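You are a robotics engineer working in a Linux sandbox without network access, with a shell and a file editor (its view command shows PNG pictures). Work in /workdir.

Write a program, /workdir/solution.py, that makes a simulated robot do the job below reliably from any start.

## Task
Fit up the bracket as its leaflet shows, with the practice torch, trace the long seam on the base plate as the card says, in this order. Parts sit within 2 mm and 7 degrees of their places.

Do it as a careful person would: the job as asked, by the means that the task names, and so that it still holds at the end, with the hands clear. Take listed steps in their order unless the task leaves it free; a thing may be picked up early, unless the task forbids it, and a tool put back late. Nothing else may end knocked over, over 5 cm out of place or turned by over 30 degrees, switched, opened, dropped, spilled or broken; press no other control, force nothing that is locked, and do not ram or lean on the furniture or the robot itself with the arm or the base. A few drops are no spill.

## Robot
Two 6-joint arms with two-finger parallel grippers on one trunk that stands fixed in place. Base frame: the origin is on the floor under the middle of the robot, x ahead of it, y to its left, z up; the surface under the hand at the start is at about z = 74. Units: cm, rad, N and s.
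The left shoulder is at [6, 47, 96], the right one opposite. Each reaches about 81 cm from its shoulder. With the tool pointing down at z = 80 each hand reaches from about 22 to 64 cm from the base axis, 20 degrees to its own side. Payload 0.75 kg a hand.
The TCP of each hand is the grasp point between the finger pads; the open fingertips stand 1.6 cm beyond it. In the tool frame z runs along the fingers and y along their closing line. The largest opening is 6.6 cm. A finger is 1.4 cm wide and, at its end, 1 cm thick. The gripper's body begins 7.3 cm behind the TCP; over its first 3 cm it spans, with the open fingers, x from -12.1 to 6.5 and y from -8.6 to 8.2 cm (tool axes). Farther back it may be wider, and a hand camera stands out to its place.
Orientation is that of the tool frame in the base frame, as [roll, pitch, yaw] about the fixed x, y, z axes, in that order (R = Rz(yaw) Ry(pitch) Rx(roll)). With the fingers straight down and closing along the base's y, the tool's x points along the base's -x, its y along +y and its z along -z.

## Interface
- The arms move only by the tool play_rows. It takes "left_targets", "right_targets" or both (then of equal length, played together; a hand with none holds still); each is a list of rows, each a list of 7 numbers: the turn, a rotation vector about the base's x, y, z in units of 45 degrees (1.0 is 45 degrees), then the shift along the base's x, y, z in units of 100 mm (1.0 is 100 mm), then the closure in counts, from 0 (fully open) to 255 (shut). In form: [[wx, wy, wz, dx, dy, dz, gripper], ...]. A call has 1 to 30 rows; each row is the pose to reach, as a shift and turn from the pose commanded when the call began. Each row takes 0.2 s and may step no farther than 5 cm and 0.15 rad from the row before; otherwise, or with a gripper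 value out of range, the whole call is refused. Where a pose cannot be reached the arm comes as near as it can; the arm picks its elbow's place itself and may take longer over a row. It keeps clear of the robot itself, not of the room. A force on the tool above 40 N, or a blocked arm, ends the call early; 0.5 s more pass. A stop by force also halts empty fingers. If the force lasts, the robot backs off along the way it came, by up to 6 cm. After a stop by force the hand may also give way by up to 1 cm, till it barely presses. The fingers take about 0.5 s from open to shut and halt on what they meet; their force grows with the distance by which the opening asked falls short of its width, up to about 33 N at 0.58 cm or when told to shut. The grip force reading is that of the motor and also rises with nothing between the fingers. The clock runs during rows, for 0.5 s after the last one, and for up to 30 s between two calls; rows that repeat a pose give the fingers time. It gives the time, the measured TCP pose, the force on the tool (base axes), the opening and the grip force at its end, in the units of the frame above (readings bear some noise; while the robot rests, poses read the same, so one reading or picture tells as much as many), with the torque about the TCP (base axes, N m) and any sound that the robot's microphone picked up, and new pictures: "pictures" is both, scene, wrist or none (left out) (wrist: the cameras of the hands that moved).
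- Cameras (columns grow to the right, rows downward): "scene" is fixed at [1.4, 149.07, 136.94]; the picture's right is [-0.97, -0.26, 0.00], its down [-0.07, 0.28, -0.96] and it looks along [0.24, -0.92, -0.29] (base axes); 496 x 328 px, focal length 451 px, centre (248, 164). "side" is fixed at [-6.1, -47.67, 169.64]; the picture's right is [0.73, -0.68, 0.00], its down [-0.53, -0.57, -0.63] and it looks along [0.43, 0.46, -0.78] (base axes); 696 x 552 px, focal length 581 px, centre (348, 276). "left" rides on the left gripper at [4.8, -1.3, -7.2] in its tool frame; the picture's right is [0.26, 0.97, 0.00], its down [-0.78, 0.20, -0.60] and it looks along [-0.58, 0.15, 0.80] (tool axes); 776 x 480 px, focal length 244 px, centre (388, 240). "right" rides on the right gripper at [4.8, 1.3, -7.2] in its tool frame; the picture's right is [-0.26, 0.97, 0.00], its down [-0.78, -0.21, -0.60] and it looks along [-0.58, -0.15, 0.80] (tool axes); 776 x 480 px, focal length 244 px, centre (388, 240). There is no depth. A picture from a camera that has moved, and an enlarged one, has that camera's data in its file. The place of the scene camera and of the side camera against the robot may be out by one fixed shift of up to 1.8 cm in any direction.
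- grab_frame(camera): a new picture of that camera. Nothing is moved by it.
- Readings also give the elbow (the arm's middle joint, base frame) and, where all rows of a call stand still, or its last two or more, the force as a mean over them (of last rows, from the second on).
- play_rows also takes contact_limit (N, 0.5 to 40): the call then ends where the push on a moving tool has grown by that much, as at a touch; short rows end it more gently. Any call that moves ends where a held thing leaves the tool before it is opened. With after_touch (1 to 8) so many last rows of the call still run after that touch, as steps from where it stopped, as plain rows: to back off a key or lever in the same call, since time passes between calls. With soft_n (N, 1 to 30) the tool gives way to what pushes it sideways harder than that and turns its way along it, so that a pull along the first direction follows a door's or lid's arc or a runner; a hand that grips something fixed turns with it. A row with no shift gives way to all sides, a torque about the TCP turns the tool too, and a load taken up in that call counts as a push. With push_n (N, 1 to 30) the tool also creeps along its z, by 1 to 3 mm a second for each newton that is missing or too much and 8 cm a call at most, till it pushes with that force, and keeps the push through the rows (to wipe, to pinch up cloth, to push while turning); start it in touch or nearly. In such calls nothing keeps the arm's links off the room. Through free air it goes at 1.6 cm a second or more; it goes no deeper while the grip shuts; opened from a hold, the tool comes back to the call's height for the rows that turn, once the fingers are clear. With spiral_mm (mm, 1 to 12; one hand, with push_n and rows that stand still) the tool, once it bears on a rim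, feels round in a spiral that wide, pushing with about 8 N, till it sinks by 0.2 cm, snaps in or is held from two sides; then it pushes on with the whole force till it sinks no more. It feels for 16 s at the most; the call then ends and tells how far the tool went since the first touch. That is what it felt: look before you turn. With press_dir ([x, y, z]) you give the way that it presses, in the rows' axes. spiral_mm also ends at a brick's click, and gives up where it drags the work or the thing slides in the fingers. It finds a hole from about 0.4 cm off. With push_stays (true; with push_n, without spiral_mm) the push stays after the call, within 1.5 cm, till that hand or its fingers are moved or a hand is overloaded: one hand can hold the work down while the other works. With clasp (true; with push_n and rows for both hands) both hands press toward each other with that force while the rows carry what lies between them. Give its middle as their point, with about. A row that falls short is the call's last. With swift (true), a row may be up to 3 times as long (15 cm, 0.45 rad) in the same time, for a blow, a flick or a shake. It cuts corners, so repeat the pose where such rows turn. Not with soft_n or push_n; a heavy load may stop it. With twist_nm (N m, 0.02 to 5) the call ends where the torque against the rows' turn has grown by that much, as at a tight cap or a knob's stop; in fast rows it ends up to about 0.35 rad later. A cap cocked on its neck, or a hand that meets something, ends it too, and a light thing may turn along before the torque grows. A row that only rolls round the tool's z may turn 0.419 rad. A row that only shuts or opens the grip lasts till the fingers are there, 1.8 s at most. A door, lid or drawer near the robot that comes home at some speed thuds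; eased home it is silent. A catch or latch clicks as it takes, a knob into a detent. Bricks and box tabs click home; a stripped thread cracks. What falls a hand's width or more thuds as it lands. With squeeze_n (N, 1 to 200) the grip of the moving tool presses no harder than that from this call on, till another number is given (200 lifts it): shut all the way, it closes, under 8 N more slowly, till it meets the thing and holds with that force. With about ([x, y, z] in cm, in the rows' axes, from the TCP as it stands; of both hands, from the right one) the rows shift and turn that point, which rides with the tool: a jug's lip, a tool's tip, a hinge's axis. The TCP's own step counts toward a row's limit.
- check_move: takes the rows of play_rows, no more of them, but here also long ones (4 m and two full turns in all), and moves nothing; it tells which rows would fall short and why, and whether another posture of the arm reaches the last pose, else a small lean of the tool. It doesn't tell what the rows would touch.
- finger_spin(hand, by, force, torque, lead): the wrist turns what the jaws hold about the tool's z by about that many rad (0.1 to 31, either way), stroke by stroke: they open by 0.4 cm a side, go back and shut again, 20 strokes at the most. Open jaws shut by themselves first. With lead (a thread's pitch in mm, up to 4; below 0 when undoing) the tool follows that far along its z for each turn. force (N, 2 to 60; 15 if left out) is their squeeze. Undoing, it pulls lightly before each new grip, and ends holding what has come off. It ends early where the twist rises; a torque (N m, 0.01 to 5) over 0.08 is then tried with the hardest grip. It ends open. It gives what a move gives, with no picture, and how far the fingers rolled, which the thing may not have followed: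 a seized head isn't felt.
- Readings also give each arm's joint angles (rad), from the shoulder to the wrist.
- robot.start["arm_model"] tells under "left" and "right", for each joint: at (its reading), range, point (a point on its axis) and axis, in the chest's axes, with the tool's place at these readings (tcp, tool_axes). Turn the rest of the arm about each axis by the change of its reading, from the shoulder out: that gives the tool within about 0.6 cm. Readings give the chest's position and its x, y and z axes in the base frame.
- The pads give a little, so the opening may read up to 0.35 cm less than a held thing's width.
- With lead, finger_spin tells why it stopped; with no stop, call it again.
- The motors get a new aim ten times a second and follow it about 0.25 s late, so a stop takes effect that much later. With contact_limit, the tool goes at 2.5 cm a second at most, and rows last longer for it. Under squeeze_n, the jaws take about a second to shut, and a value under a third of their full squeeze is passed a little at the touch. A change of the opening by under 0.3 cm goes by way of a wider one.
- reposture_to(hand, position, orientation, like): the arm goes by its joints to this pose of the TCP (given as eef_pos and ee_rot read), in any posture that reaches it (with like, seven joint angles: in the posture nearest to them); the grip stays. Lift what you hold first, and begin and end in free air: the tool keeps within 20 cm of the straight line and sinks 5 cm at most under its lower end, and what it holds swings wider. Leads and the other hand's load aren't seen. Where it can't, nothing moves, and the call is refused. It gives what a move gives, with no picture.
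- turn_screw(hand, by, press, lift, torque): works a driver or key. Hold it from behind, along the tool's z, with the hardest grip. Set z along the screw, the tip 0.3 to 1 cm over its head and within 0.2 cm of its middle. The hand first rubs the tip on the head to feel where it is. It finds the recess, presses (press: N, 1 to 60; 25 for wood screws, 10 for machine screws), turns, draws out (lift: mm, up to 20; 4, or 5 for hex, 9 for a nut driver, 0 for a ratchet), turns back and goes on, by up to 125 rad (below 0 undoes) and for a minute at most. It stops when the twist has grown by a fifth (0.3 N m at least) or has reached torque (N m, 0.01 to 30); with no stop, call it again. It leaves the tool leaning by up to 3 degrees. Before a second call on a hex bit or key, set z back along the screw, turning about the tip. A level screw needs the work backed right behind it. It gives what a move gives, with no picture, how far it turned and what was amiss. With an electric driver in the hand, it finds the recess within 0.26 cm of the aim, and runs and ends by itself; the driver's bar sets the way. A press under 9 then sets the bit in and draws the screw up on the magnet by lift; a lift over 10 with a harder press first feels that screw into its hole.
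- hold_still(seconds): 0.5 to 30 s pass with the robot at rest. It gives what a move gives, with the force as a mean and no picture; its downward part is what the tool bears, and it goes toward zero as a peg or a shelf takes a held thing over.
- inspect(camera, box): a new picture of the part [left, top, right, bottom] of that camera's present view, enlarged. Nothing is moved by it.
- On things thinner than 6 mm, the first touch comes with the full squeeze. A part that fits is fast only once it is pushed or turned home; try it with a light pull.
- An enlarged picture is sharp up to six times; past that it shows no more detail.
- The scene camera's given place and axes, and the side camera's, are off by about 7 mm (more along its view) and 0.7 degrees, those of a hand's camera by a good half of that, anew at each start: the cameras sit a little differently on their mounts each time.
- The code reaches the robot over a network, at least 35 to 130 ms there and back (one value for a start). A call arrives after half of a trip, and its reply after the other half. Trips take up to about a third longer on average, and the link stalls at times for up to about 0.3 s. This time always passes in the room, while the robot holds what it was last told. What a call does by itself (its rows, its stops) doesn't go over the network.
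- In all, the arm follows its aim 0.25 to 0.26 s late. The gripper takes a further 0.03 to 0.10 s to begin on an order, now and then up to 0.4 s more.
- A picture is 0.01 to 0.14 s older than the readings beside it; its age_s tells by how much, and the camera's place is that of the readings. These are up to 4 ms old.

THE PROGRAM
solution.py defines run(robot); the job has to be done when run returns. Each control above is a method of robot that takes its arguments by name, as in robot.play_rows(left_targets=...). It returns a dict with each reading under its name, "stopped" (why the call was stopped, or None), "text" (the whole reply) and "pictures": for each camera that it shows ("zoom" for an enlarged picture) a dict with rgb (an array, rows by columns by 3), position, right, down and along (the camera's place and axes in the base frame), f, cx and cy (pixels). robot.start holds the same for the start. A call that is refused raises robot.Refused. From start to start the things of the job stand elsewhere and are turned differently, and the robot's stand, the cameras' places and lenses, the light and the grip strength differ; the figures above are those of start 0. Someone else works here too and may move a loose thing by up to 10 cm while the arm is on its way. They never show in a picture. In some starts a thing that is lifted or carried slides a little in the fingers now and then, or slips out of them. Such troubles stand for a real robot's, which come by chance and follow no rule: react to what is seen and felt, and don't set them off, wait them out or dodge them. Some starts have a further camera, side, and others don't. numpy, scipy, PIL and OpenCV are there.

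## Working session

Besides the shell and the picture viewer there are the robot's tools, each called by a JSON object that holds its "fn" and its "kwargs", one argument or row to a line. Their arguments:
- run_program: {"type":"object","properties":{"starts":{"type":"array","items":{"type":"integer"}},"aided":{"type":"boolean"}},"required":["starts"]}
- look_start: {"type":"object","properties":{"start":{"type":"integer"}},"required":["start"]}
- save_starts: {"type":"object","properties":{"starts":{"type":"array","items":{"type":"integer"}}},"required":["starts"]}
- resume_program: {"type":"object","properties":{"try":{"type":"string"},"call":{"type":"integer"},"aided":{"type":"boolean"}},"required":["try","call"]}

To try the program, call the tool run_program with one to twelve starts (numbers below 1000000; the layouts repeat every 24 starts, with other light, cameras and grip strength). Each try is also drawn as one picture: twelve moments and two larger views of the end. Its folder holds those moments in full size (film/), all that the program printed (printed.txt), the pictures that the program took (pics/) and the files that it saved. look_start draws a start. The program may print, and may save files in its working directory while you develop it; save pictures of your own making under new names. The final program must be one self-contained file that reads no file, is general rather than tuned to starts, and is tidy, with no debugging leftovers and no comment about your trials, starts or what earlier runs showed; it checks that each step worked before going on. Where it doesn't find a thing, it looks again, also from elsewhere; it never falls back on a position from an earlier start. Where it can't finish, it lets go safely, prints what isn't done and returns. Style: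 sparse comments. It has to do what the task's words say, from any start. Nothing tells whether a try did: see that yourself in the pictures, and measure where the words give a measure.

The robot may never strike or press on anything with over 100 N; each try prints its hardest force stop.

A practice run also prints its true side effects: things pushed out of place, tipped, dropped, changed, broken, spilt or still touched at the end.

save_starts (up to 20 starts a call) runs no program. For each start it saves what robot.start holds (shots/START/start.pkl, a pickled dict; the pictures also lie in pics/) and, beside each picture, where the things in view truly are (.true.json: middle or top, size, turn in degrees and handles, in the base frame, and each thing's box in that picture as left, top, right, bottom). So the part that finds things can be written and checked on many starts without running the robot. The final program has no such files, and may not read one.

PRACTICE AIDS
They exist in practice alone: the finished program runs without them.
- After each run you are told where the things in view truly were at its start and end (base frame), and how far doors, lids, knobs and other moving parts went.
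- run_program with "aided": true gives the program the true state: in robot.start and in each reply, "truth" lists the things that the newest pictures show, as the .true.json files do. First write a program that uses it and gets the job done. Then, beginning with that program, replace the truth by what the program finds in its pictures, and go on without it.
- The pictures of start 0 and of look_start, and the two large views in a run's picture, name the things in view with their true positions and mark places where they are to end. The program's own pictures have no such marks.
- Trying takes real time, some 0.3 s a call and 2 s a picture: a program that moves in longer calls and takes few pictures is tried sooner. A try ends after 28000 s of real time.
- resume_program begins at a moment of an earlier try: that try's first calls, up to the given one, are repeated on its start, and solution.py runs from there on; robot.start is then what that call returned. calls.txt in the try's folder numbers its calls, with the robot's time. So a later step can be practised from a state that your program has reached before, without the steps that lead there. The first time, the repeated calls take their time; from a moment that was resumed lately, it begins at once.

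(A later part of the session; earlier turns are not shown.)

```bash
cd /workdir && cat src/m_skills.py
```

```text
# ---------------------------------------------------------------- handling

PARKED = {'left': np.array([-0.25, -0.45, 1.9, 0, 1.35, 0]), 'right': np.array([0.25, -0.45, 1.9, 0, 1.35, 0])}
IN_PADS = np.array([[0.15, 1, 0.15], [1, 0.1, 1]])


class Hands(Planner):
    def __init__(self, robot):
        super().__init__(robot)
        self.taken, self.placed = set(), {}

    def park(self, hand):
        if abs(self.arms[hand].q - PARKED[hand]).max() > 0.1:
            self.travel(hand, PARKED[hand])

    def reach(self, hand, T):
        """Travel to a pose, the other arm making way if need be."""
        goal, rival = self.joints(hand, T), other(hand)
        if leeway(goal) < -0.1:
            raise Trouble(f'the {hand} hand cannot reach there')
        if not self.held(rival):
            path = self.steps(hand, self.arms[hand].q, goal)
            if self.room(hand, path, self.skin(hand), [(shape, T) for shape, T in self.arm_bulk(rival)], 4, -99).min() < 4:
                self.park(rival)
        self.travel(hand, goal)
        self.check_hold(hand)

    def shape_hand(self, hand, opening):
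        """Set the opening of an empty hand, away from all that its fingers could touch."""
        skin = np.vstack([hand_skin(hand, width) for width in np.linspace(self.arms[hand].width, opening, 4)])
        if self.room(hand, self.arms[hand].q[None], skin, self.obstacles(hand)) < 0.5:
            self.park(hand)
        self.grip(hand, opening)

    def check_hold(self, hand):
        name = self.held(hand)
        if name and self.arms[hand].width < 0.12:
            self.belief.attach(name, None)
            raise Lost(name)

    def watch(self, hand, points, skip=(), sweep=(), floor=TABLE, stay=True):
        """Bring a free hand to where its camera has a good view of the points, across the other hand's view."""
        arm, middle, count, uniform = self.arms[hand], points.mean(0), 900, self.rng.uniform
        along = unit(unit(middle - SHOULDER[hand]) - uniform(0, 1.2, (count, 1)) ** 2 * EZ + self.rng.normal(size=(count, 3)) * 0.6)
        turns = tool_axes(along, np.cross(EZ, along) + self.rng.normal(size=(count, 3)) * 0.4)
        mount = self.where(hand + ' camera', hand)
        ahead = mount[:3, 3] + uniform(15, 40, (count, 1)) * (EZ - uniform(0, 0.4, (count, 1)) * EX)
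        q = np.vstack([arm.q] * stay + [self.joints(hand, pose(middle, turns) @ pose(-ahead), 1)])
        q = q[leeway(q) > 0.05]
        q = q[self.room(hand, q, hand_skin(hand, MOST_OPEN), self.obstacles(hand) + list(sweep), 5, floor) > 3.5]
        eyes = self.true_pose(hand, q) @ mount
        local, sight = apply(inv(eyes), points), middle - eyes[:, :3, 3]
        seen = self.lenses[hand].shows(local, 15)
        for shape, T in hand_bulk(hand, inv(mount), arm.width)[1:]:
            seen[seen] = ~hidden(local[seen], shape, T, 0)
        for (k, point), (shape, T) in itertools.product(enumerate(points), self.obstacles(hand, skip)):
            seen[:, k] &= ~hidden(eyes[:, :3, 3] - point, shape, shifted(T, -point), -0.05)
        crossing = norm(np.cross(unit(sight), unit(middle - self.where(other(hand) + ' camera')[:3, 3])), axis=1)
        merit = seen.mean(1) ** 2 * (0.5 + crossing) / (norm(sight, axis=1) + 14) * (1 - 0.25 * (q != arm.q).any(1))
        for best in q[np.argsort(-merit)[:3]]:
            if (best == arm.q).all():
                return
            path = self.route(hand, best)
            if path is not None:
                self.play(hand, path)
                return

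    def outline(self, name):
        skin = SKINS.get(kind_of(name), shape_of(name).corners)
        return apply(self.where(name), skin[::len(skin) // 30 + 1])

    def study(self, name, cameras):
        """Look at a thing and what is round it. Gives the best share of its edges that was seen."""
        shares = [self.take_in(picture).get(name) for picture in self.close_ups(cameras, self.outline(name), 4)]
        return max([share for share in shares if share is not None], default=None)

    def doubt(self, name):
        """Allow for what may have happened to a part unseen; a plate can come to lean in its slots."""
        if name not in FIXTURES:
            in_slots = name in PLATES and self.belief.parent[name] in ('board', 'base')
            self.belief.loosen(name, [0.1 if in_slots else 0.01, 0.01, 0.01], 0.06)

    def ground(self, name):
        """A loose thing rests on what is under it, and does not sink into that."""
        for attempt in range(3 if name not in FIXTURES and not self.belief.parent[name] else 0):
            T, J = self.belief.frame(name)
            points = apply(T, SKINS[kind_of(name)])
            gaps, raised = distances(np.stack([points, points + 0.1 * EZ]), self.scenery([name]), 1)
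            lowest = np.where(raised - gaps > 0.09, gaps, np.inf).argmin()
            if -0.6 < gaps[lowest] < (-0.04 if attempt else 0.7):
                self.belief.measure((adjoint(pose(-points[lowest])) @ J)[5:], -gaps[[lowest]], 0.04)

    def find_in_hand(self, name, cameras, points=None):
        """See how a held thing sits, and hunt for it where it has slid. Gives each camera's share of it."""
        hand = self.belief.parent[name]
        pictures = self.close_ups(cameras, self.outline(name) if points is None else points, 4)
        self.belief.loosen(name, *IN_PADS * [[0.02], [0.08]], self.where(hand, name))
        shares = {picture.camera: self.take_in(picture).get(name) for picture in pictures}
        pictures = [picture for picture in pictures if shares[picture.camera] is not None]
        shares = {picture.camera: shares[picture.camera] for picture in pictures}
        if min(shares.values(), default=1) < 0.45 or max(shares.values(), default=1) < 0.55:
            before = self.belief.saved()
            self.belief.loosen(name, *IN_PADS * [[0.12], [0.4]], self.where(hand, name))
            slides = self.rng.normal(size=(24, 6)) * [0, 0.4, 0, 0.8, 0, 0.8] * np.linspace(0, 1, 24)[:, None] ** 0.5
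            bar = max(sum(shares.values()) + 0.25, 0.6 * len(shares))
            found = self.hunt(name, nudge(slides) @ self.where(name, hand), pictures[::-1], [name], bar)
            note('hunted', name, shares, found)
            if found:
                return dict(zip(shares, found[::-1]))
            self.belief.restore(before)
            if max(shares.values()) < 0.5:
                raise Lost(name)
        return shares

    def close_on(self, name, hand, grasp, place):
        """Shut a hand on a thing, as if that were at the place. Gives how the thing then sits in the hand."""
        giver, like = self.belief.parent[name], inv(self.where(name)) @ place

        def goal():
            return self.where(name) @ like @ grasp.pose

        self.shape_hand(hand, grasp.opening)
        self.reach(hand, backed(goal()))
        if giver in HANDS:
            if self.find_in_hand(name, [giver, hand]).get(hand, 1) < 0.45:
                raise Trouble(f'the {hand} hand does not make out the {name}')
        else:
            self.belief.loosen(name, [0, 0, 0.01], [0.1, 0.1, 0.02], pose(R=self.where(name)[:3, :3].T))
            if (self.study(name, [hand]) or 0) < 0.5:
                self.watch(other(hand), self.outline(name), [name])
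                if (self.study(name, [other(hand), 'side']) or 0) < 0.5:
                    raise Lost(name)
        back = self.clear_at(hand, name, like @ grasp.pose)
        self.slide(hand, backed(goal(), back))
        self.study(name, [hand, giver])
        self.settle(hand, backed(goal(), back), tolerance=0.15)
        self.slide(hand, goal(), 0.5, contact_limit=18)
        if gap(self.where(hand), goal())[0] > 0.7:
            self.slide(hand, backed(goal()))
            raise Trouble(f'the {hand} hand touched something on its way to the {name}')
        self.settle(hand, goal(), tolerance=0.1, upright=0.7)
        tips = apply(self.where(hand), hand_skin(hand, grasp.width)[:2 * len(FINGER_SKIN)])
        under = distances(tips, self.scenery([name]), 1).min()
        if giver is None and abs(distances(tips - 0.1 * EZ, self.scenery([name]), 1).min() + 0.1 - under) < 0.01 and under < 0.35:
            self.slide(hand, shifted(self.where(hand), -(under + 0.05) * EZ), 0.1)
        off = twist_of(inv(self.where(hand)) @ goal()) * [0, 1, 0, 1, 0, 1]
        if abs(self.grip(hand, 0) - grasp.width + 0.1) > 0.35:
            self.let_go(hand, grasp.opening)
            raise Trouble(f'the {hand} hand missed the {name}')
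        return nudge(off) @ inv(grasp.pose)

    def pick(self, name, hand, grasp, run):
        """Take a thing from where it rests, or from the other hand."""
        giver = self.belief.parent[name]
        in_hand = self.close_on(name, hand, grasp, run[0])
        self.taken.add(name)
        self.placed.pop(name, None)
        drag = (run[-1] - run[0])[:3, 3] * [1, 1, 0]
        if norm(drag) > 1:
            self.slide(hand, shifted(self.where(hand), drag + 0.3 * EZ), 0.5)
        self.belief.put(name, hand, in_hand, *IN_PADS * [[0.04], [0.15]])
        if giver in HANDS:
            self.steady(hand)
            self.let_go(giver, self.arms[giver].width + 1.6)
        else:
            self.slide(hand, shifted(self.where(hand), LIFT * EZ), 0.6)
        self.check_hold(hand)
        self.find_in_hand(name, [hand, giver])

    def straighten(self, name, place):
        """Set a leaning plate upright, by shutting the fingers on it where it should stand."""
        grasps = grasps_of(name)
        grasps = Grasp(*(values[grasps.width < 1] for values in grasps._replace(opening=grasps.opening + 2.2)))
        costs = np.array([self.fits(hand, name, grasps, place[None, None])[0] for hand in HANDS]) + grasps.cost / 3
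        h, j = np.unravel_index(costs.argmin(), costs.shape)
        if np.isfinite(costs[h, j]):
            self.close_on(name, HANDS[h], Grasp(*(values[j] for values in grasps)), place)
            self.let_go(HANDS[h], grasps.opening[j])
            self.belief.put(name, 'base', self.where(None, 'base') @ place, 0.02, 0.08)
            self.check_plates(HANDS[h])

    def check_plates(self, hand):
        """See whether the plates that stand in the base plate have come to lean."""
        plates = [name for name in PLATES if name in self.things and self.belief.parent[name] == 'base']
        for name in plates:
            self.doubt(name)
        if plates:
            for picture in self.close_ups([other(hand), 'side', hand], np.vstack([self.outline(name) for name in plates]), 2):
                self.take_in(picture)

    def clear_at(self, hand, name, tool):
        """How far behind a grasp the fingertips are clear of the thing."""
        skin = apply(inv(tool), SKINS[kind_of(name)])
        return min(PAD_END + 0.4 - skin[abs(skin[:, 0]) < 1.5, 2].min(initial=1), BACK_OFF)

    def steady(self, hand):
        """Take up or give up a weight without moving."""
        self.play(hand, self.arms[hand].q[None])

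    def let_go(self, hand, opening):
        self.steady(hand)
        self.grip(hand, opening)
        self.slide(hand, backed(self.where(hand)), 0.7)

    def bring(self, name, runs, opens=True):
        """Get a thing into a hand that can take it along one of the runs. Gives the hand and the run."""
        for _ in range(8):
            step, cost = self.plan(name, runs(), opens)
            if not np.isfinite(cost):
                break
            if step.action == 'finish':
                return step.hand, step.run
            holder = self.belief.parent[name]
            if step.action == 'lay':
                self.lay(name, holder, step.run[0])
            elif step.action == 'pass':
                self.reach(holder, step.run[0] @ self.where(holder, name))
                self.pick(name, step.hand, step.grasp, [self.where(name)])
            else:
                self.pick(name, step.hand, step.grasp, step.run)
        raise Trouble(f'no way to bring the {name} to its place')

    def lay(self, name, hand, place):
        self.reach(hand, shifted(place, LIFT * EZ) @ self.where(hand, name))
        self.watch(other(hand), self.outline(name), [name])
        self.find_in_hand(name, [hand, other(hand)])
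        self.slide(hand, shifted(place, 0.5 * EZ) @ self.where(hand, name), 0.5)
        self.settle(hand, shifted(place, 0.5 * EZ) @ self.where(hand, name), tolerance=0.15)
        self.sink(hand, lambda height: shifted(place, height * EZ) @ self.where(hand, name))
        self.belief.put(name, None, place, 0.05, [0.3, 0.3, 0.05])
        self.let_go(hand, self.arms[hand].width + 1.6)
        if (self.study(name, [hand, other(hand), 'side']) or 0) < 0.55:
            raise Lost(name)
        self.ground(name)

    def enter(self, hand, tool, rim, foot):
        """Take a held thing's foot past the rim of its opening: by the shoulder alone, so that it cannot drift."""
        arm, entry = self.arms[hand], self.joints(hand, tool(rim - 0.05))
        down = np.eye(6)[1] / -jacobian(hand, entry, foot)[5, 1]
        self.settle(hand, self.true_pose(hand, entry - 0.3 * down), foot, 0.05, 0.3)
        note('over', (self.where(hand) - tool(rim))[:3, 3])
        drop = apply(self.where(hand) - tool(rim - 0.25), foot)[2]
        self.play(hand, np.linspace(arm.q, arm.q + drop * down, 6)[1:], rest=False)

    def sink(self, hand, tool, clicks=False):
        """Go on down to height 0, pressing a little where it sticks, and harder where a click is due."""
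        def height():
            return (self.where(hand) - tool(0))[2, 3]

        push = 0
        self.heard.clear()
        for _ in range(16):
            before = height()
            self.slide(hand, tool(max(before - 0.35, -0.2)), 0.12, rest=False, push=push)
            note('sink', push, round(height(), 2), self.arms[hand].force)
            if before - height() < 0.12:
                push += 4
            if self.clicked() or push > (20 if clicks and height() < 1 else 8 if height() > 0.15 else 0):
                return

    def clicked(self):
        return any('snap' in sound or 'click' in sound for sound in self.heard)

    def seat(self, name, seat):
        hand, run = self.bring(name, lambda: self.where(seat.parent) @ seat_runs(name, seat))
        seated, cameras = inv(self.where(seat.parent)) @ run[0], [hand, other(hand), 'side']
        is_pin, corners = kind_of(name) == 'pin', shape_of(name).corners

        def tool(height, away=0.0):
            return self.where(seat.parent) @ shifted(seated, height * EZ + away * seat.away) @ self.where(hand, name)

        self.reach(hand, tool(seat.depth + 2.5, 1.5))
        self.watch(other(hand), apply(run[0] @ inv(self.where(name)), self.outline(name)), [name])
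        self.look(hand)
        self.find_in_hand(name, cameras)
        self.slide(hand, tool(seat.depth + 0.9, 0.4), 0.6, rest=False)
        for attempt in range(5):
            self.slide(hand, tool(seat.depth + 0.35), 0.2)
            self.find_in_hand(name, cameras[:2])
            self.enter(hand, tool, seat.depth, apply(self.where(name, hand), -seat.depth * EZ * (name != 'base')))
            self.sink(hand, tool, is_pin)
            self.find_in_hand(name, cameras[:2])
            heights = apply(self.where(name, seat.parent) - seated, corners)[:, 2]
            note('down', apply(self.where(name, seat.parent) - seated, corners).mean(0), heights.max(), self.arms[hand].force)
            if heights.max() < (1.0 if is_pin else 0.25):
                break
            self.slide(hand, shifted(self.where(hand), EZ * (seat.depth + 0.6 - heights.min())), 0.3)
        else:
            raise Trouble(f'the {name} does not go in')
        self.belief.attach(name, seat.parent)
        self.placed[name] = seat
        self.let_go(hand, self.arms[hand].width + 1.6)
        self.belief.loosen(name, 0.06, 0.12)
        self.study(name, cameras[:2])
        self.check_plates(hand)
        note('seated', twist_of(inv(seated) @ self.where(name, seat.parent)))
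        if is_pin and not self.clicked():
            self.press(name)

    def press(self, name):
        """Press a pin home with shut fingertips."""
        tilts = [rot(EZ * yaw) @ rot(EY * tilt) @ rot(EX * np.pi) for yaw in rad(np.arange(0, 360, 20)) for tilt in rad([-35, -20, 0, 20, 35])]
        tools = np.array([pose(R=R) @ pose([0.6 * np.sign(R[2, 0].round(2)), 0, -PAD_END]) for R in tilts])

        def top():
            return pose(apply(self.where(name), 2.4 * EZ))

        costs = np.array([self.fits(hand, name, Grasp(tools, *np.zeros((3, len(tools)))), with_lift(top()[None]))[0] for hand in HANDS])
        h, j = np.unravel_index((costs + 2 * tools[:, 2, 2]).argmin(), costs.shape)
        hand = HANDS[h]

        def goal(height):
            return shifted(top() @ tools[j], height * EZ)

        self.shape_hand(hand, 0)
        self.reach(hand, goal(3))
        self.look(hand)
        self.slide(hand, goal(0.8))
        self.study(name, [hand])
        self.settle(hand, goal(0.5), [0, 0, PAD_END], 0.12)
        self.sink(hand, lambda height: goal(height - 0.5), True)
        self.steady(hand)
        self.slide(hand, goal(3))
        self.belief.loosen(name, 0.05, [0.05, 0.05, 0.4])
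        self.study(name, [hand])
        note('pressed', self.where(name, 'base')[:3, 3])
```

```bash
cd /workdir && cat src/j_grasps.py src/k_plan.py src/h_eyes.py
```

```text
# ---------------------------------------------------------------- ways to hold and to lay down each thing

PAD_END, PAD_HALF_WIDTH, BACK_OFF = 1.6, 0.7, 4.0
Grasp = namedtuple('Grasp', 'pose width opening cost')
CENTRE_OF_MASS = {'base': (0, 0, 0), 'web': (0, 0, 2.9), 'gusset': (0.3, 0, 1.9), 'end': (0.2, 0, 2.9),
                  'pin': (0, 0, 1.0), 'torch': (0, 2, 0)}
DEEP, SHALLOW = (2.0, 2.9), (0.35, 0.8, 1.1, 1.45, 2.0)


def box_outline(a0, a1, b0, b1):
    return [(a0, b0), (a1, b0), (a1, b1), (a0, b1)]


# Where the pads can bear: closing axis, middle along it, width, outline in the other two axes, offsets, depths, cost.
PATCHES = {
    'base': [(1, 0, 5.8, box_outline(-11, 11, -0.3, 0.3), (-1.5, -0.9, 0, 0.9, 1.5), SHALLOW, 0),
             (2, 0, 0.6, box_outline(-11, 11, -2.9, 2.9), (0,), (3.2,), 1)],
    'web': [(1, 0, 0.5, WEB, (-3, -1.5, 0, 1.5, 3), DEEP, 0),
            (2, 3, 6, box_outline(-1, 1, -0.25, 0.25), (0,), SHALLOW[:3], 1)],
    'gusset': [(1, 0, 0.5, GUSSET, (-1.5, -0.75, 0, 0.75, 1.5), (1.5, 2.2), 0),
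               (0, 0, 3.7, box_outline(-0.25, 0.25, 0, 1.4), (-1.2, -0.8, 0, 0.8, 1.2), SHALLOW[:3], 1)],
    'end': [(1, 0, 0.5, END_PLATE, (-1.8, -0.9, 0, 0.9, 1.8), DEEP, 0),
            (0, 0, 5.2, box_outline(-0.25, 0.25, 0, 3.4), (-0.7, 0, 0.7), SHALLOW[:3], 1)],
    'pin': [(1, 0, 1.8, box_outline(-0.15, 0.15, 0, 2.3), (-0.35, 0, 0.35), (0.8, 1.1, 1.5, 1.9), 0),
            (1, 0, 0.8, box_outline(-0.15, 0.15, -2, 0), (-2.5, 0, 2.5), (0.9, 1.5), 1)],
    'torch': [(0, 0, 3, box_outline(-5.4, 5.4, -1, 1), (-2.5, 0, 2.5), (1.9, 2.7), 0),
              (2, 0, 3.5, box_outline(-0.8, 0.8, -5.4, 5.4), (-2.5, 0, 2.5), (1.9, 2.7), 0)],
}


def patch_grasps(kind, axis, middle, width, outline, offsets, depths, extra):
    plane, closing = np.delete(np.eye(3), axis, 0), np.eye(3)[axis]
    centre = plane @ CENTRE_OF_MASS[kind]
    low, high, heft = np.min(outline, 0), np.max(outline, 0), 0.12 + WEIGHT[kind] / 7
    points = grid(*(np.arange(a + 0.05, b, 0.1) for a, b in zip(low, high)))
    sides = ConvexHull(outline).equations
    points = points[(points @ sides[:, :2].T + sides[:, 2]).max(1) < 0] - centre
    for angle, offset, depth in itertools.product(rad(np.arange(0, 360, 15)), offsets, depths):
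        along, across = np.array([np.cos(angle), np.sin(angle)]), np.array([-np.sin(angle), np.cos(angle)])
        strip = points[abs(points @ across - offset) < PAD_HALF_WIDTH]
        if not len(strip):
            continue
        tip = (strip @ along).min() + depth
        borne = strip[strip @ along < tip]
        sure = ((borne @ along < tip - 0.2) & (abs(borne @ across - offset) < PAD_HALF_WIDTH - 0.15)).mean()
        lever, moment = norm(borne - borne.mean(0), axis=1).mean(), norm(borne.mean(0)) * heft
        cost = extra + (0.3 + 0.35 * moment) / (lever + 1e-3) + 1.5 * (1 - sure) + (0.5 + heft) * ramp(depth, 2.2, 0.3)
        if cost < 5.2 and len(borne) > 20:
            place = (centre + offset * across + (tip - PAD_END) * along) @ plane + middle * closing
            for flip in (-1, 1):
                yield pose(place, tool_axes(along @ plane, closing * flip)), width, min(width + 1.6, MOST_OPEN), cost


@functools.cache
def grasps_of(kind):
    found = [grasp for patch in PATCHES[kind] for grasp in patch_grasps(kind, *patch)]
    thing = [(SHAPES[kind], np.eye(4))]
    found = [grasp for grasp in found if all(
        distances(apply(grasp[0], hand_skin(hand, grasp[1] + 0.5)), thing, 1, -99).min() > 0.2 for hand in HANDS)]
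    return Grasp(*map(np.array, zip(*found)))


def backed(T, distance=BACK_OFF):
    return T @ pose(-distance * EZ)


def like_poses(kind):
    """The turns that leave a thing looking the same."""
    return spun(EZ, rad(np.arange(0, 360, 20 if kind == 'pin' else 360)))


def lying(kind, R):
    """The thing so turned, on the plane z = 0, with its centre of mass over the origin."""
    T = pose(R=R)
    return shifted(T, -np.r_[apply(T, CENTRE_OF_MASS[kind])[:2], apply(T, SHAPES[kind].corners)[:, 2].min()])


ON_EDGE = [rot(EX * np.pi / 2), rot(-EX * np.pi / 2)]
RESTS = {kind: [lying(kind, R) for R in turns] for kind, turns in {
    'base': [np.eye(3), rot(EX * np.pi)], 'web': ON_EDGE, 'gusset': ON_EDGE, 'end': ON_EDGE,
    'pin': [np.eye(3), rot(EY * np.pi / 2), rot(EX * np.pi)],
    'torch': [rot(EX * rad(13.3)), rot(EY * np.pi / 2), rot(-EY * np.pi / 2)]}.items()}
WORK_SPACE = Shape().solid(grid((-14, 14), (-7, 6), (0, 12)), None)


# ---------------------------------------------------------------- planning

HANDOVER, LAY_DOWN, LIFT, LEAST_ROOM = 2.0, 5.0, 3.0, 0.1
Step = namedtuple('Step', 'action hand grasp run')


def with_lift(places, drag=np.zeros(3)):
    return np.stack([places, shifted(places, drag + LIFT * EZ)], -3)


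def strain(hand, q, kind, lifts=True):
    """The cost of postures near the joints' limits, or near what the shoulder can lift."""
    cost, ok = np.full(len(q), np.inf), leeway(q) > 0.04
    excess = (shoulder_load(hand, q[ok], WEIGHT[kind]) - MOST_LIFT + 0.6).clip(0)
    cost[ok] = 2 * ramp(leeway(q[ok]), 0.45, 0.04) ** 2 + (2.5 * excess ** 2 if lifts else 0.6 * excess)
    return cost


def squeeze(room):
    return np.where(room > LEAST_ROOM, 1.5 * ramp(room, 0.65, LEAST_ROOM) ** 2, np.inf)


class Planner(Eyes):
    def fits(self, hand, name, grasps, runs, opens=True, lifts=False):
        """The cost of each grasp on each run of places (runs, stations, 4, 4); infinite where it does not fit."""
        run, grasp = np.indices((len(runs), len(grasps.pose))).reshape(2, -1)
        stations = [(0, BACK_OFF)] * opens + [(k, 0) for k in range(runs.shape[1])]
        postures, cost = np.zeros((len(run), 0, 6)), np.zeros(len(run))
        for k, back in stations:
            tools = runs[run, k] @ backed(grasps.pose[grasp], back)
            q = np.full((len(run), 6), np.nan)
            high = apply(tools, PALM[hand].corners[:16])[..., 2].min(1) > TABLE + 0.5
            q[high] = self.joints(hand, tools[high], 1)
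            postures = np.concatenate([postures, q[:, None]], 1)
            cost = np.maximum(cost, strain(hand, q, kind_of(name), lifts and k > 0))
            keep = np.isfinite(cost) & (abs(q - postures[:, -2:][:, 0]).max(1) < 1.2)
            run, grasp, postures, cost = run[keep], grasp[keep], postures[keep], cost[keep]
        obstacles, room = self.scenery([name]), np.ones(len(run))
        for (k, back), q in zip(stations, np.swapaxes(postures, 0, 1)):
            openings = (grasps.opening if opens and k == 0 else grasps.width)[grasp]
            for opening in np.unique(openings):
                some = (openings == opening) & (room > LEAST_ROOM)
                room[some] = np.minimum(room[some], self.room(hand, q[some], hand_skin(hand, opening), obstacles, 1))
        costs = np.full((len(runs), len(grasps.pose)), np.inf)
        costs[run, grasp] = cost + squeeze(room)
        return costs

    def fits_at(self, hand, name, grasps, places, drag=np.zeros(3)):
        """The same for picking up or laying down at each place; also gives the runs of the best of its like poses."""
        runs = with_lift(places[:, None] @ like_poses(kind_of(name)), drag)
        costs = self.fits(hand, name, grasps, runs.reshape(-1, 2, 4, 4), lifts=True).reshape(runs.shape[:2] + (-1,))
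        return costs.min(1), runs[np.arange(len(places))[:, None], costs.argmin(1)]

    def meeting_places(self, name, grasps):
        """Poses in the air for a handover, and each hand's cost for each grasp there."""
        rng = np.random.default_rng(0)
        turns = Rotation.random(500, rng).as_matrix()
        places = pose(rng.uniform([30, -10, 86], [42, 10, 93], (500, 3)), turns) @ pose(-np.array(CENTRE_OF_MASS[kind_of(name)]))
        costs = np.full((2, len(places), len(grasps.pose)), np.inf, 'f4')
        for h, hand in enumerate(HANDS):
            along = turns @ grasps.pose[:, :3, 2].T
            place, grasp = np.nonzero((along[:, 2] < 0.1) & (along[:, 1] * np.sign(SHOULDER[hand][1]) < 0.2))
            tools = places[place] @ grasps.pose[grasp]
            low = apply(tools, PALM[hand].corners)[..., 2].min(1) < TABLE + 10
            costs[h, place, grasp] = strain(hand, joints_for(hand, backed(tools, BACK_OFF / 2)), kind_of(name)) + 3 * low
        return places, costs

    def free_places(self, name, count=3):
        """Ways to lay a thing on clear parts of the table, away from the jig."""
        kind, obstacles = kind_of(name), self.scenery([name])
        spots = grid(np.arange(32, 56, 2.5), np.arange(-45, 30, 2.5), [TABLE])
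        turns = spun(EZ, rad(np.arange(0, 360, 30)))
        places, left_end = [], self.where('board' if 'board' in self.things else 'jig')[1, 3] + 12
        for rest in RESTS[kind]:
            options = pose(spots)[:, None] @ (turns if kind != 'pin' or abs(rest[2, 2]) < 0.9 else turns[:1]) @ rest
            points = apply(options, SKINS[kind][::len(SKINS[kind]) // 40 + 1])
            room = distances(points, obstacles, 7, 0).min(-1)
            room = np.minimum(room, np.minimum(points[..., :2] - [26, -56], [66, left_end] - points[..., :2]).min((-1, -2)))
            room = np.minimum(room, distances(points, [(WORK_SPACE, self.where('jig'))], 7, 0).min(-1))
            merit = np.where(room > 1, room, -99) - 0.12 * norm(spots[:, :2] - [38, -8], axis=1)[:, None]
            for _ in range(count):
                best = merit.argmax(0)
                places += [options[spot, k] for k, spot in enumerate(best) if merit[spot, k] > -50]
                merit[norm(spots[:, None] - spots[best], axis=-1) < 15] = -99
        return np.array(places).reshape(-1, 4, 4)

    def liftings(self, name):
        """Ways to take a thing up, as a lean and a drag: the web tips in its slots, the base plate may be drawn nearer."""
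        parent = self.belief.parent[name]
        if parent in HANDS:
            return []
        if name == 'web' and parent == 'board':
            return [(lean, np.zeros(3)) for lean in rad([0, -12, 12, -22, 22])]
        drags = np.vstack([ring([0, 0, 0], EZ, length, 12) for length in (4, 8)]) if name == 'base' and not parent else []
        points, obstacles = apply(self.where(name), SKINS[kind_of(name)]), self.scenery([name])
        return [(0, np.zeros(3))] + [(0, drag) for drag in drags if (points + drag)[:, 0].mean() > 28
                                     and distances(points + drag, obstacles, 1, 0).min() > 0.5]

    def plan(self, name, runs, opens=True):
        """The first step on the cheapest way to hold a thing so that it can go along one of the runs, and the cost."""
        kind, holder = kind_of(name), self.belief.parent[name]
        grasps = grasps_of(kind)
        if holder in HANDS:
            now = self.where(holder, name), self.arms[holder].width, min(self.arms[holder].width + 1.6, MOST_OPEN), 0
            grasps = Grasp(*(np.concatenate([values, [value]]) for values, value in zip(grasps, now)))
        ends = np.array([self.fits(hand, name, grasps, runs, opens) for hand in HANDS])
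        finish, cost, first = ends.min(1), np.full((2, len(grasps.pose)), np.inf), {}

        def step(action, h, j, place):
            return Step(action, HANDS[h], Grasp(*(values[j] for values in grasps)), place)

        if holder in HANDS:
            cost[HANDS.index(holder), -1] = 0
            grasps.cost[-1] = np.inf
        for (h, hand), (lean, drag) in itertools.product(enumerate(HANDS), self.liftings(name)):
            wide = grasps._replace(opening=grasps.opening + abs(lean) * 11)
            costs, lifts = self.fits_at(hand, name, wide, self.where(name) @ spun(EX, [lean]), drag)
            offer = np.where(wide.opening <= MOST_OPEN, costs[0] + grasps.cost + abs(lean) * 5 + norm(drag) ** 0.5 / 2, np.inf)
            for j in np.flatnonzero(offer < cost[h]):
                cost[h, j], first[h, j] = offer[j], Step('pick', hand, Grasp(*(values[j] for values in wide)), lifts[0, j])
        least = (finish + grasps.cost).min()
        guess = grasps.cost + np.minimum(finish, HANDOVER + least)
        waiting = {HANDOVER: np.ones(cost.shape, bool), LAY_DOWN: np.ones(cost.shape, bool)}
        meeting = resting = None
        for _ in range(500):
            total = (cost + finish).min()
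            bounds = {price: np.where(open_, cost + price + least, np.inf) for price, open_ in waiting.items()}
            price = min(bounds, key=lambda key: bounds[key].min())
            h, i = np.unravel_index(bounds[price].argmin(), cost.shape)
            if not bounds[price][h, i] < total - 1.0:
                break
            waiting[price][h, i] = False
            if price == HANDOVER:
                places, costs = meeting = meeting or self.meeting_places(name, grasps)
                both = costs[h, :, i, None] + costs[1 - h]
                offer, best = np.full(cost.shape, np.inf), np.tile(both.argmin(0), (2, 1))
                offer[1 - h] = cost[h, i] + price + both.min(0)
                for j in np.array_split(np.flatnonzero(offer[1 - h] + guess[1 - h] < total), 4):
                    offer[1 - h, j] += crowding(HANDS[h], grasps, i, j)
                places = places[best][:, :, None]
            else:
                if resting is None:
                    spots = self.free_places(name, 2)
                    resting = [self.fits_at(hand, name, grasps, spots) for hand in HANDS]
                both = resting[h][0][:, i, None] + np.array([costs for costs, _ in resting])
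                offer, places = cost[h, i] + price + both.min(1), resting[h][1][both.argmin(1), i]
            for k, j in zip(*np.nonzero((offer + guess < total) & (offer + grasps.cost < cost))):
                cost[k, j] = offer[k, j] + grasps.cost[j]
                first[k, j] = first.get((h, i)) or step('pass' if price == HANDOVER else 'lay', k, j, places[k, j])
        h, j = np.unravel_index((cost + finish).argmin(), cost.shape)
        return first.get((h, j)) or step('finish', h, j, runs[ends[h, :, j].argmin()]), (cost + finish).min()


def crowding(hand, grasps, i, others):
    """The cost of the other hand taking these grasps while this hand has grasp i."""
    bulk, room = hand_bulk(hand, grasps.pose[i], grasps.opening[i]), np.ones(len(others))
    for stride, back in ((7, 0), (1, 0), (2, 1.5)):
        for opening in np.unique(grasps.opening[others]):
            some = (grasps.opening[others] == opening) & (room > LEAST_ROOM)
            skin = hand_skin(other(hand), opening)[::stride]
            gaps = distances(apply(backed(grasps.pose[others[some]], back), skin), bulk, 1.5, -99)
            room[some] = np.minimum(room[some], (gaps - 0.7 * ramp(-skin[:, 2], 0, 7)).min(1))
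    return squeeze(room - 0.1)


# ---------------------------------------------------------------- looking

class Eyes(Rig):
    def __init__(self, robot):
        super().__init__(robot)
        pictures = robot.start['pictures']
        self.lenses = {camera: Picture(camera, pictures[camera]) for camera in HANDS + ('side', 'scene') if camera in pictures}
        for camera, lens in self.lenses.items():
            if camera in HANDS:
                self.belief.put(camera + ' camera', camera, inv(self.arms[camera].pose) @ lens.given, 0.005, 0.35)
            else:
                self.belief.put(camera + ' camera', None, lens.given, 0.009, 0.9)

    def box_round(self, camera, point, span, eye=None):
        """The part of a camera's view that shows about that many cm round a point, or None."""
        lens = self.lenses[camera]
        local = apply(inv(self.where(camera + ' camera') if eye is None else eye), point)
        if not lens.shows(local, 8):
            return None
        half = lens.size / 2 * np.clip(span * lens.f / local[2] / lens.size[1], 1 / 6, 1)
        middle = np.clip(lens.pixels(local), half, lens.size - half)
        return [int(v) for v in np.r_[middle - half, middle + half]]

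    def picture(self, camera, box=None):
        if box is None or box[2] - box[0] > 0.9 * self.lenses[camera].size[0]:
            return Picture(camera, self.robot.grab_frame(camera=camera)['pictures'][camera])
        return Picture(camera, self.robot.inspect(camera=camera, box=box)['pictures']['zoom'])

    def screens(self, camera, step=None):
        """All that may hide something from a camera: name, and shape, pose and margin."""
        def seen(name):
            return self.belief.relative(name, camera + ' camera', step)[0]
        found = [(name, (shape_of(name), seen(name), -0.015)) for name in self.things]
        for hand, arm in self.arms.items():
            margin = 0.12 if hand == camera else 0.25
            found += [(f'{hand} finger {k}', (FINGERS[k][1], seen(f'{hand} finger {k}'), margin)) for k in (-1, 1)]
            if hand != camera:
                found += [(hand, (PALM[hand], seen(hand), 0.2))]
                found += [(hand, (LIMB, seen(None) @ T, 0)) for T in limbs(hand, arm.q)]
        return found

    def observe(self, picture, names, least=0.5):
        """Fit the named things to a picture, leaving out those that it does not bear out. Gives their shares."""
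        shapes = {name: FINGERS[int(name.split()[-1])][0] if 'finger' in name else shape_of(name) for name in names}
        found = {}
        while shapes:
            shares, update = fit(self.belief, picture, shapes, lambda step: self.screens(picture.camera, step), self.rng)
            found.update({name: share for name, (share, _) in shares.items()})
            if not shares:
                break
            worst = min(shares, key=shares.get)
            if found[worst] >= least:
                self.belief.accept(*update)
                break
            del shapes[worst]
        return found

    def hunt(self, frame, starts, pictures, names, bar):
        """Fit the pictures from each of these starts for a frame. Keeps and gives the best fit, if it passes the bar."""
        before = self.belief.saved()
        best = bar, None, before
        for start in starts:
            self.belief.local[frame] = start
            found = [self.observe(picture, names).get(names[0], 0) for picture in pictures]
            if sum(found) > best[0]:
                best = sum(found), found, self.belief.saved()
            self.belief.restore(before)
            if best[0] > 0.8 * len(pictures):
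                break
        self.belief.restore(best[2])
        return best[1]

    def close_ups(self, cameras, points, border):
        span = np.ptp(points, axis=0).max() + 2 * border
        boxes = {camera: self.box_round(camera, points.mean(0), span) for camera in cameras if camera in self.lenses}
        return [self.picture(camera, box) for camera, box in boxes.items() if box]

    def take_in(self, picture):
        """Fit all that is known to a picture. Where a hand's camera has lost its bearings, hunt for them."""
        hand, found = picture.camera, self.observe(picture, self.things)
        outside = {name: share for name, share in found.items() if self.belief.parent[name] != hand and kind_of(name) != 'pin'}
        if hand in HANDS and max(outside.values(), default=1) < 0.55:
            span = self.belief.span[hand]
            twists = self.rng.multivariate_normal(np.zeros(6), 2 * self.belief.P[span, span], 8, check_valid='ignore')
            for name in sorted(outside, key=outside.get)[:-3:-1]:
                if self.hunt(hand, self.where(hand) @ nudge(twists), [picture], [name], 0.7):
                    return self.observe(picture, self.things)
        return found

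    def look(self, camera):
        return self.take_in(self.picture(camera))

    def calibrate(self, hand):
        """Find how the hand's camera sits, by the fingers' edges."""
        for picture in [self.picture(hand)] + self.close_ups([hand], apply(self.where(hand), [-EZ]), 3):
            self.observe(picture, [f'{hand} finger {k}' for k in (-1, 1)])
```

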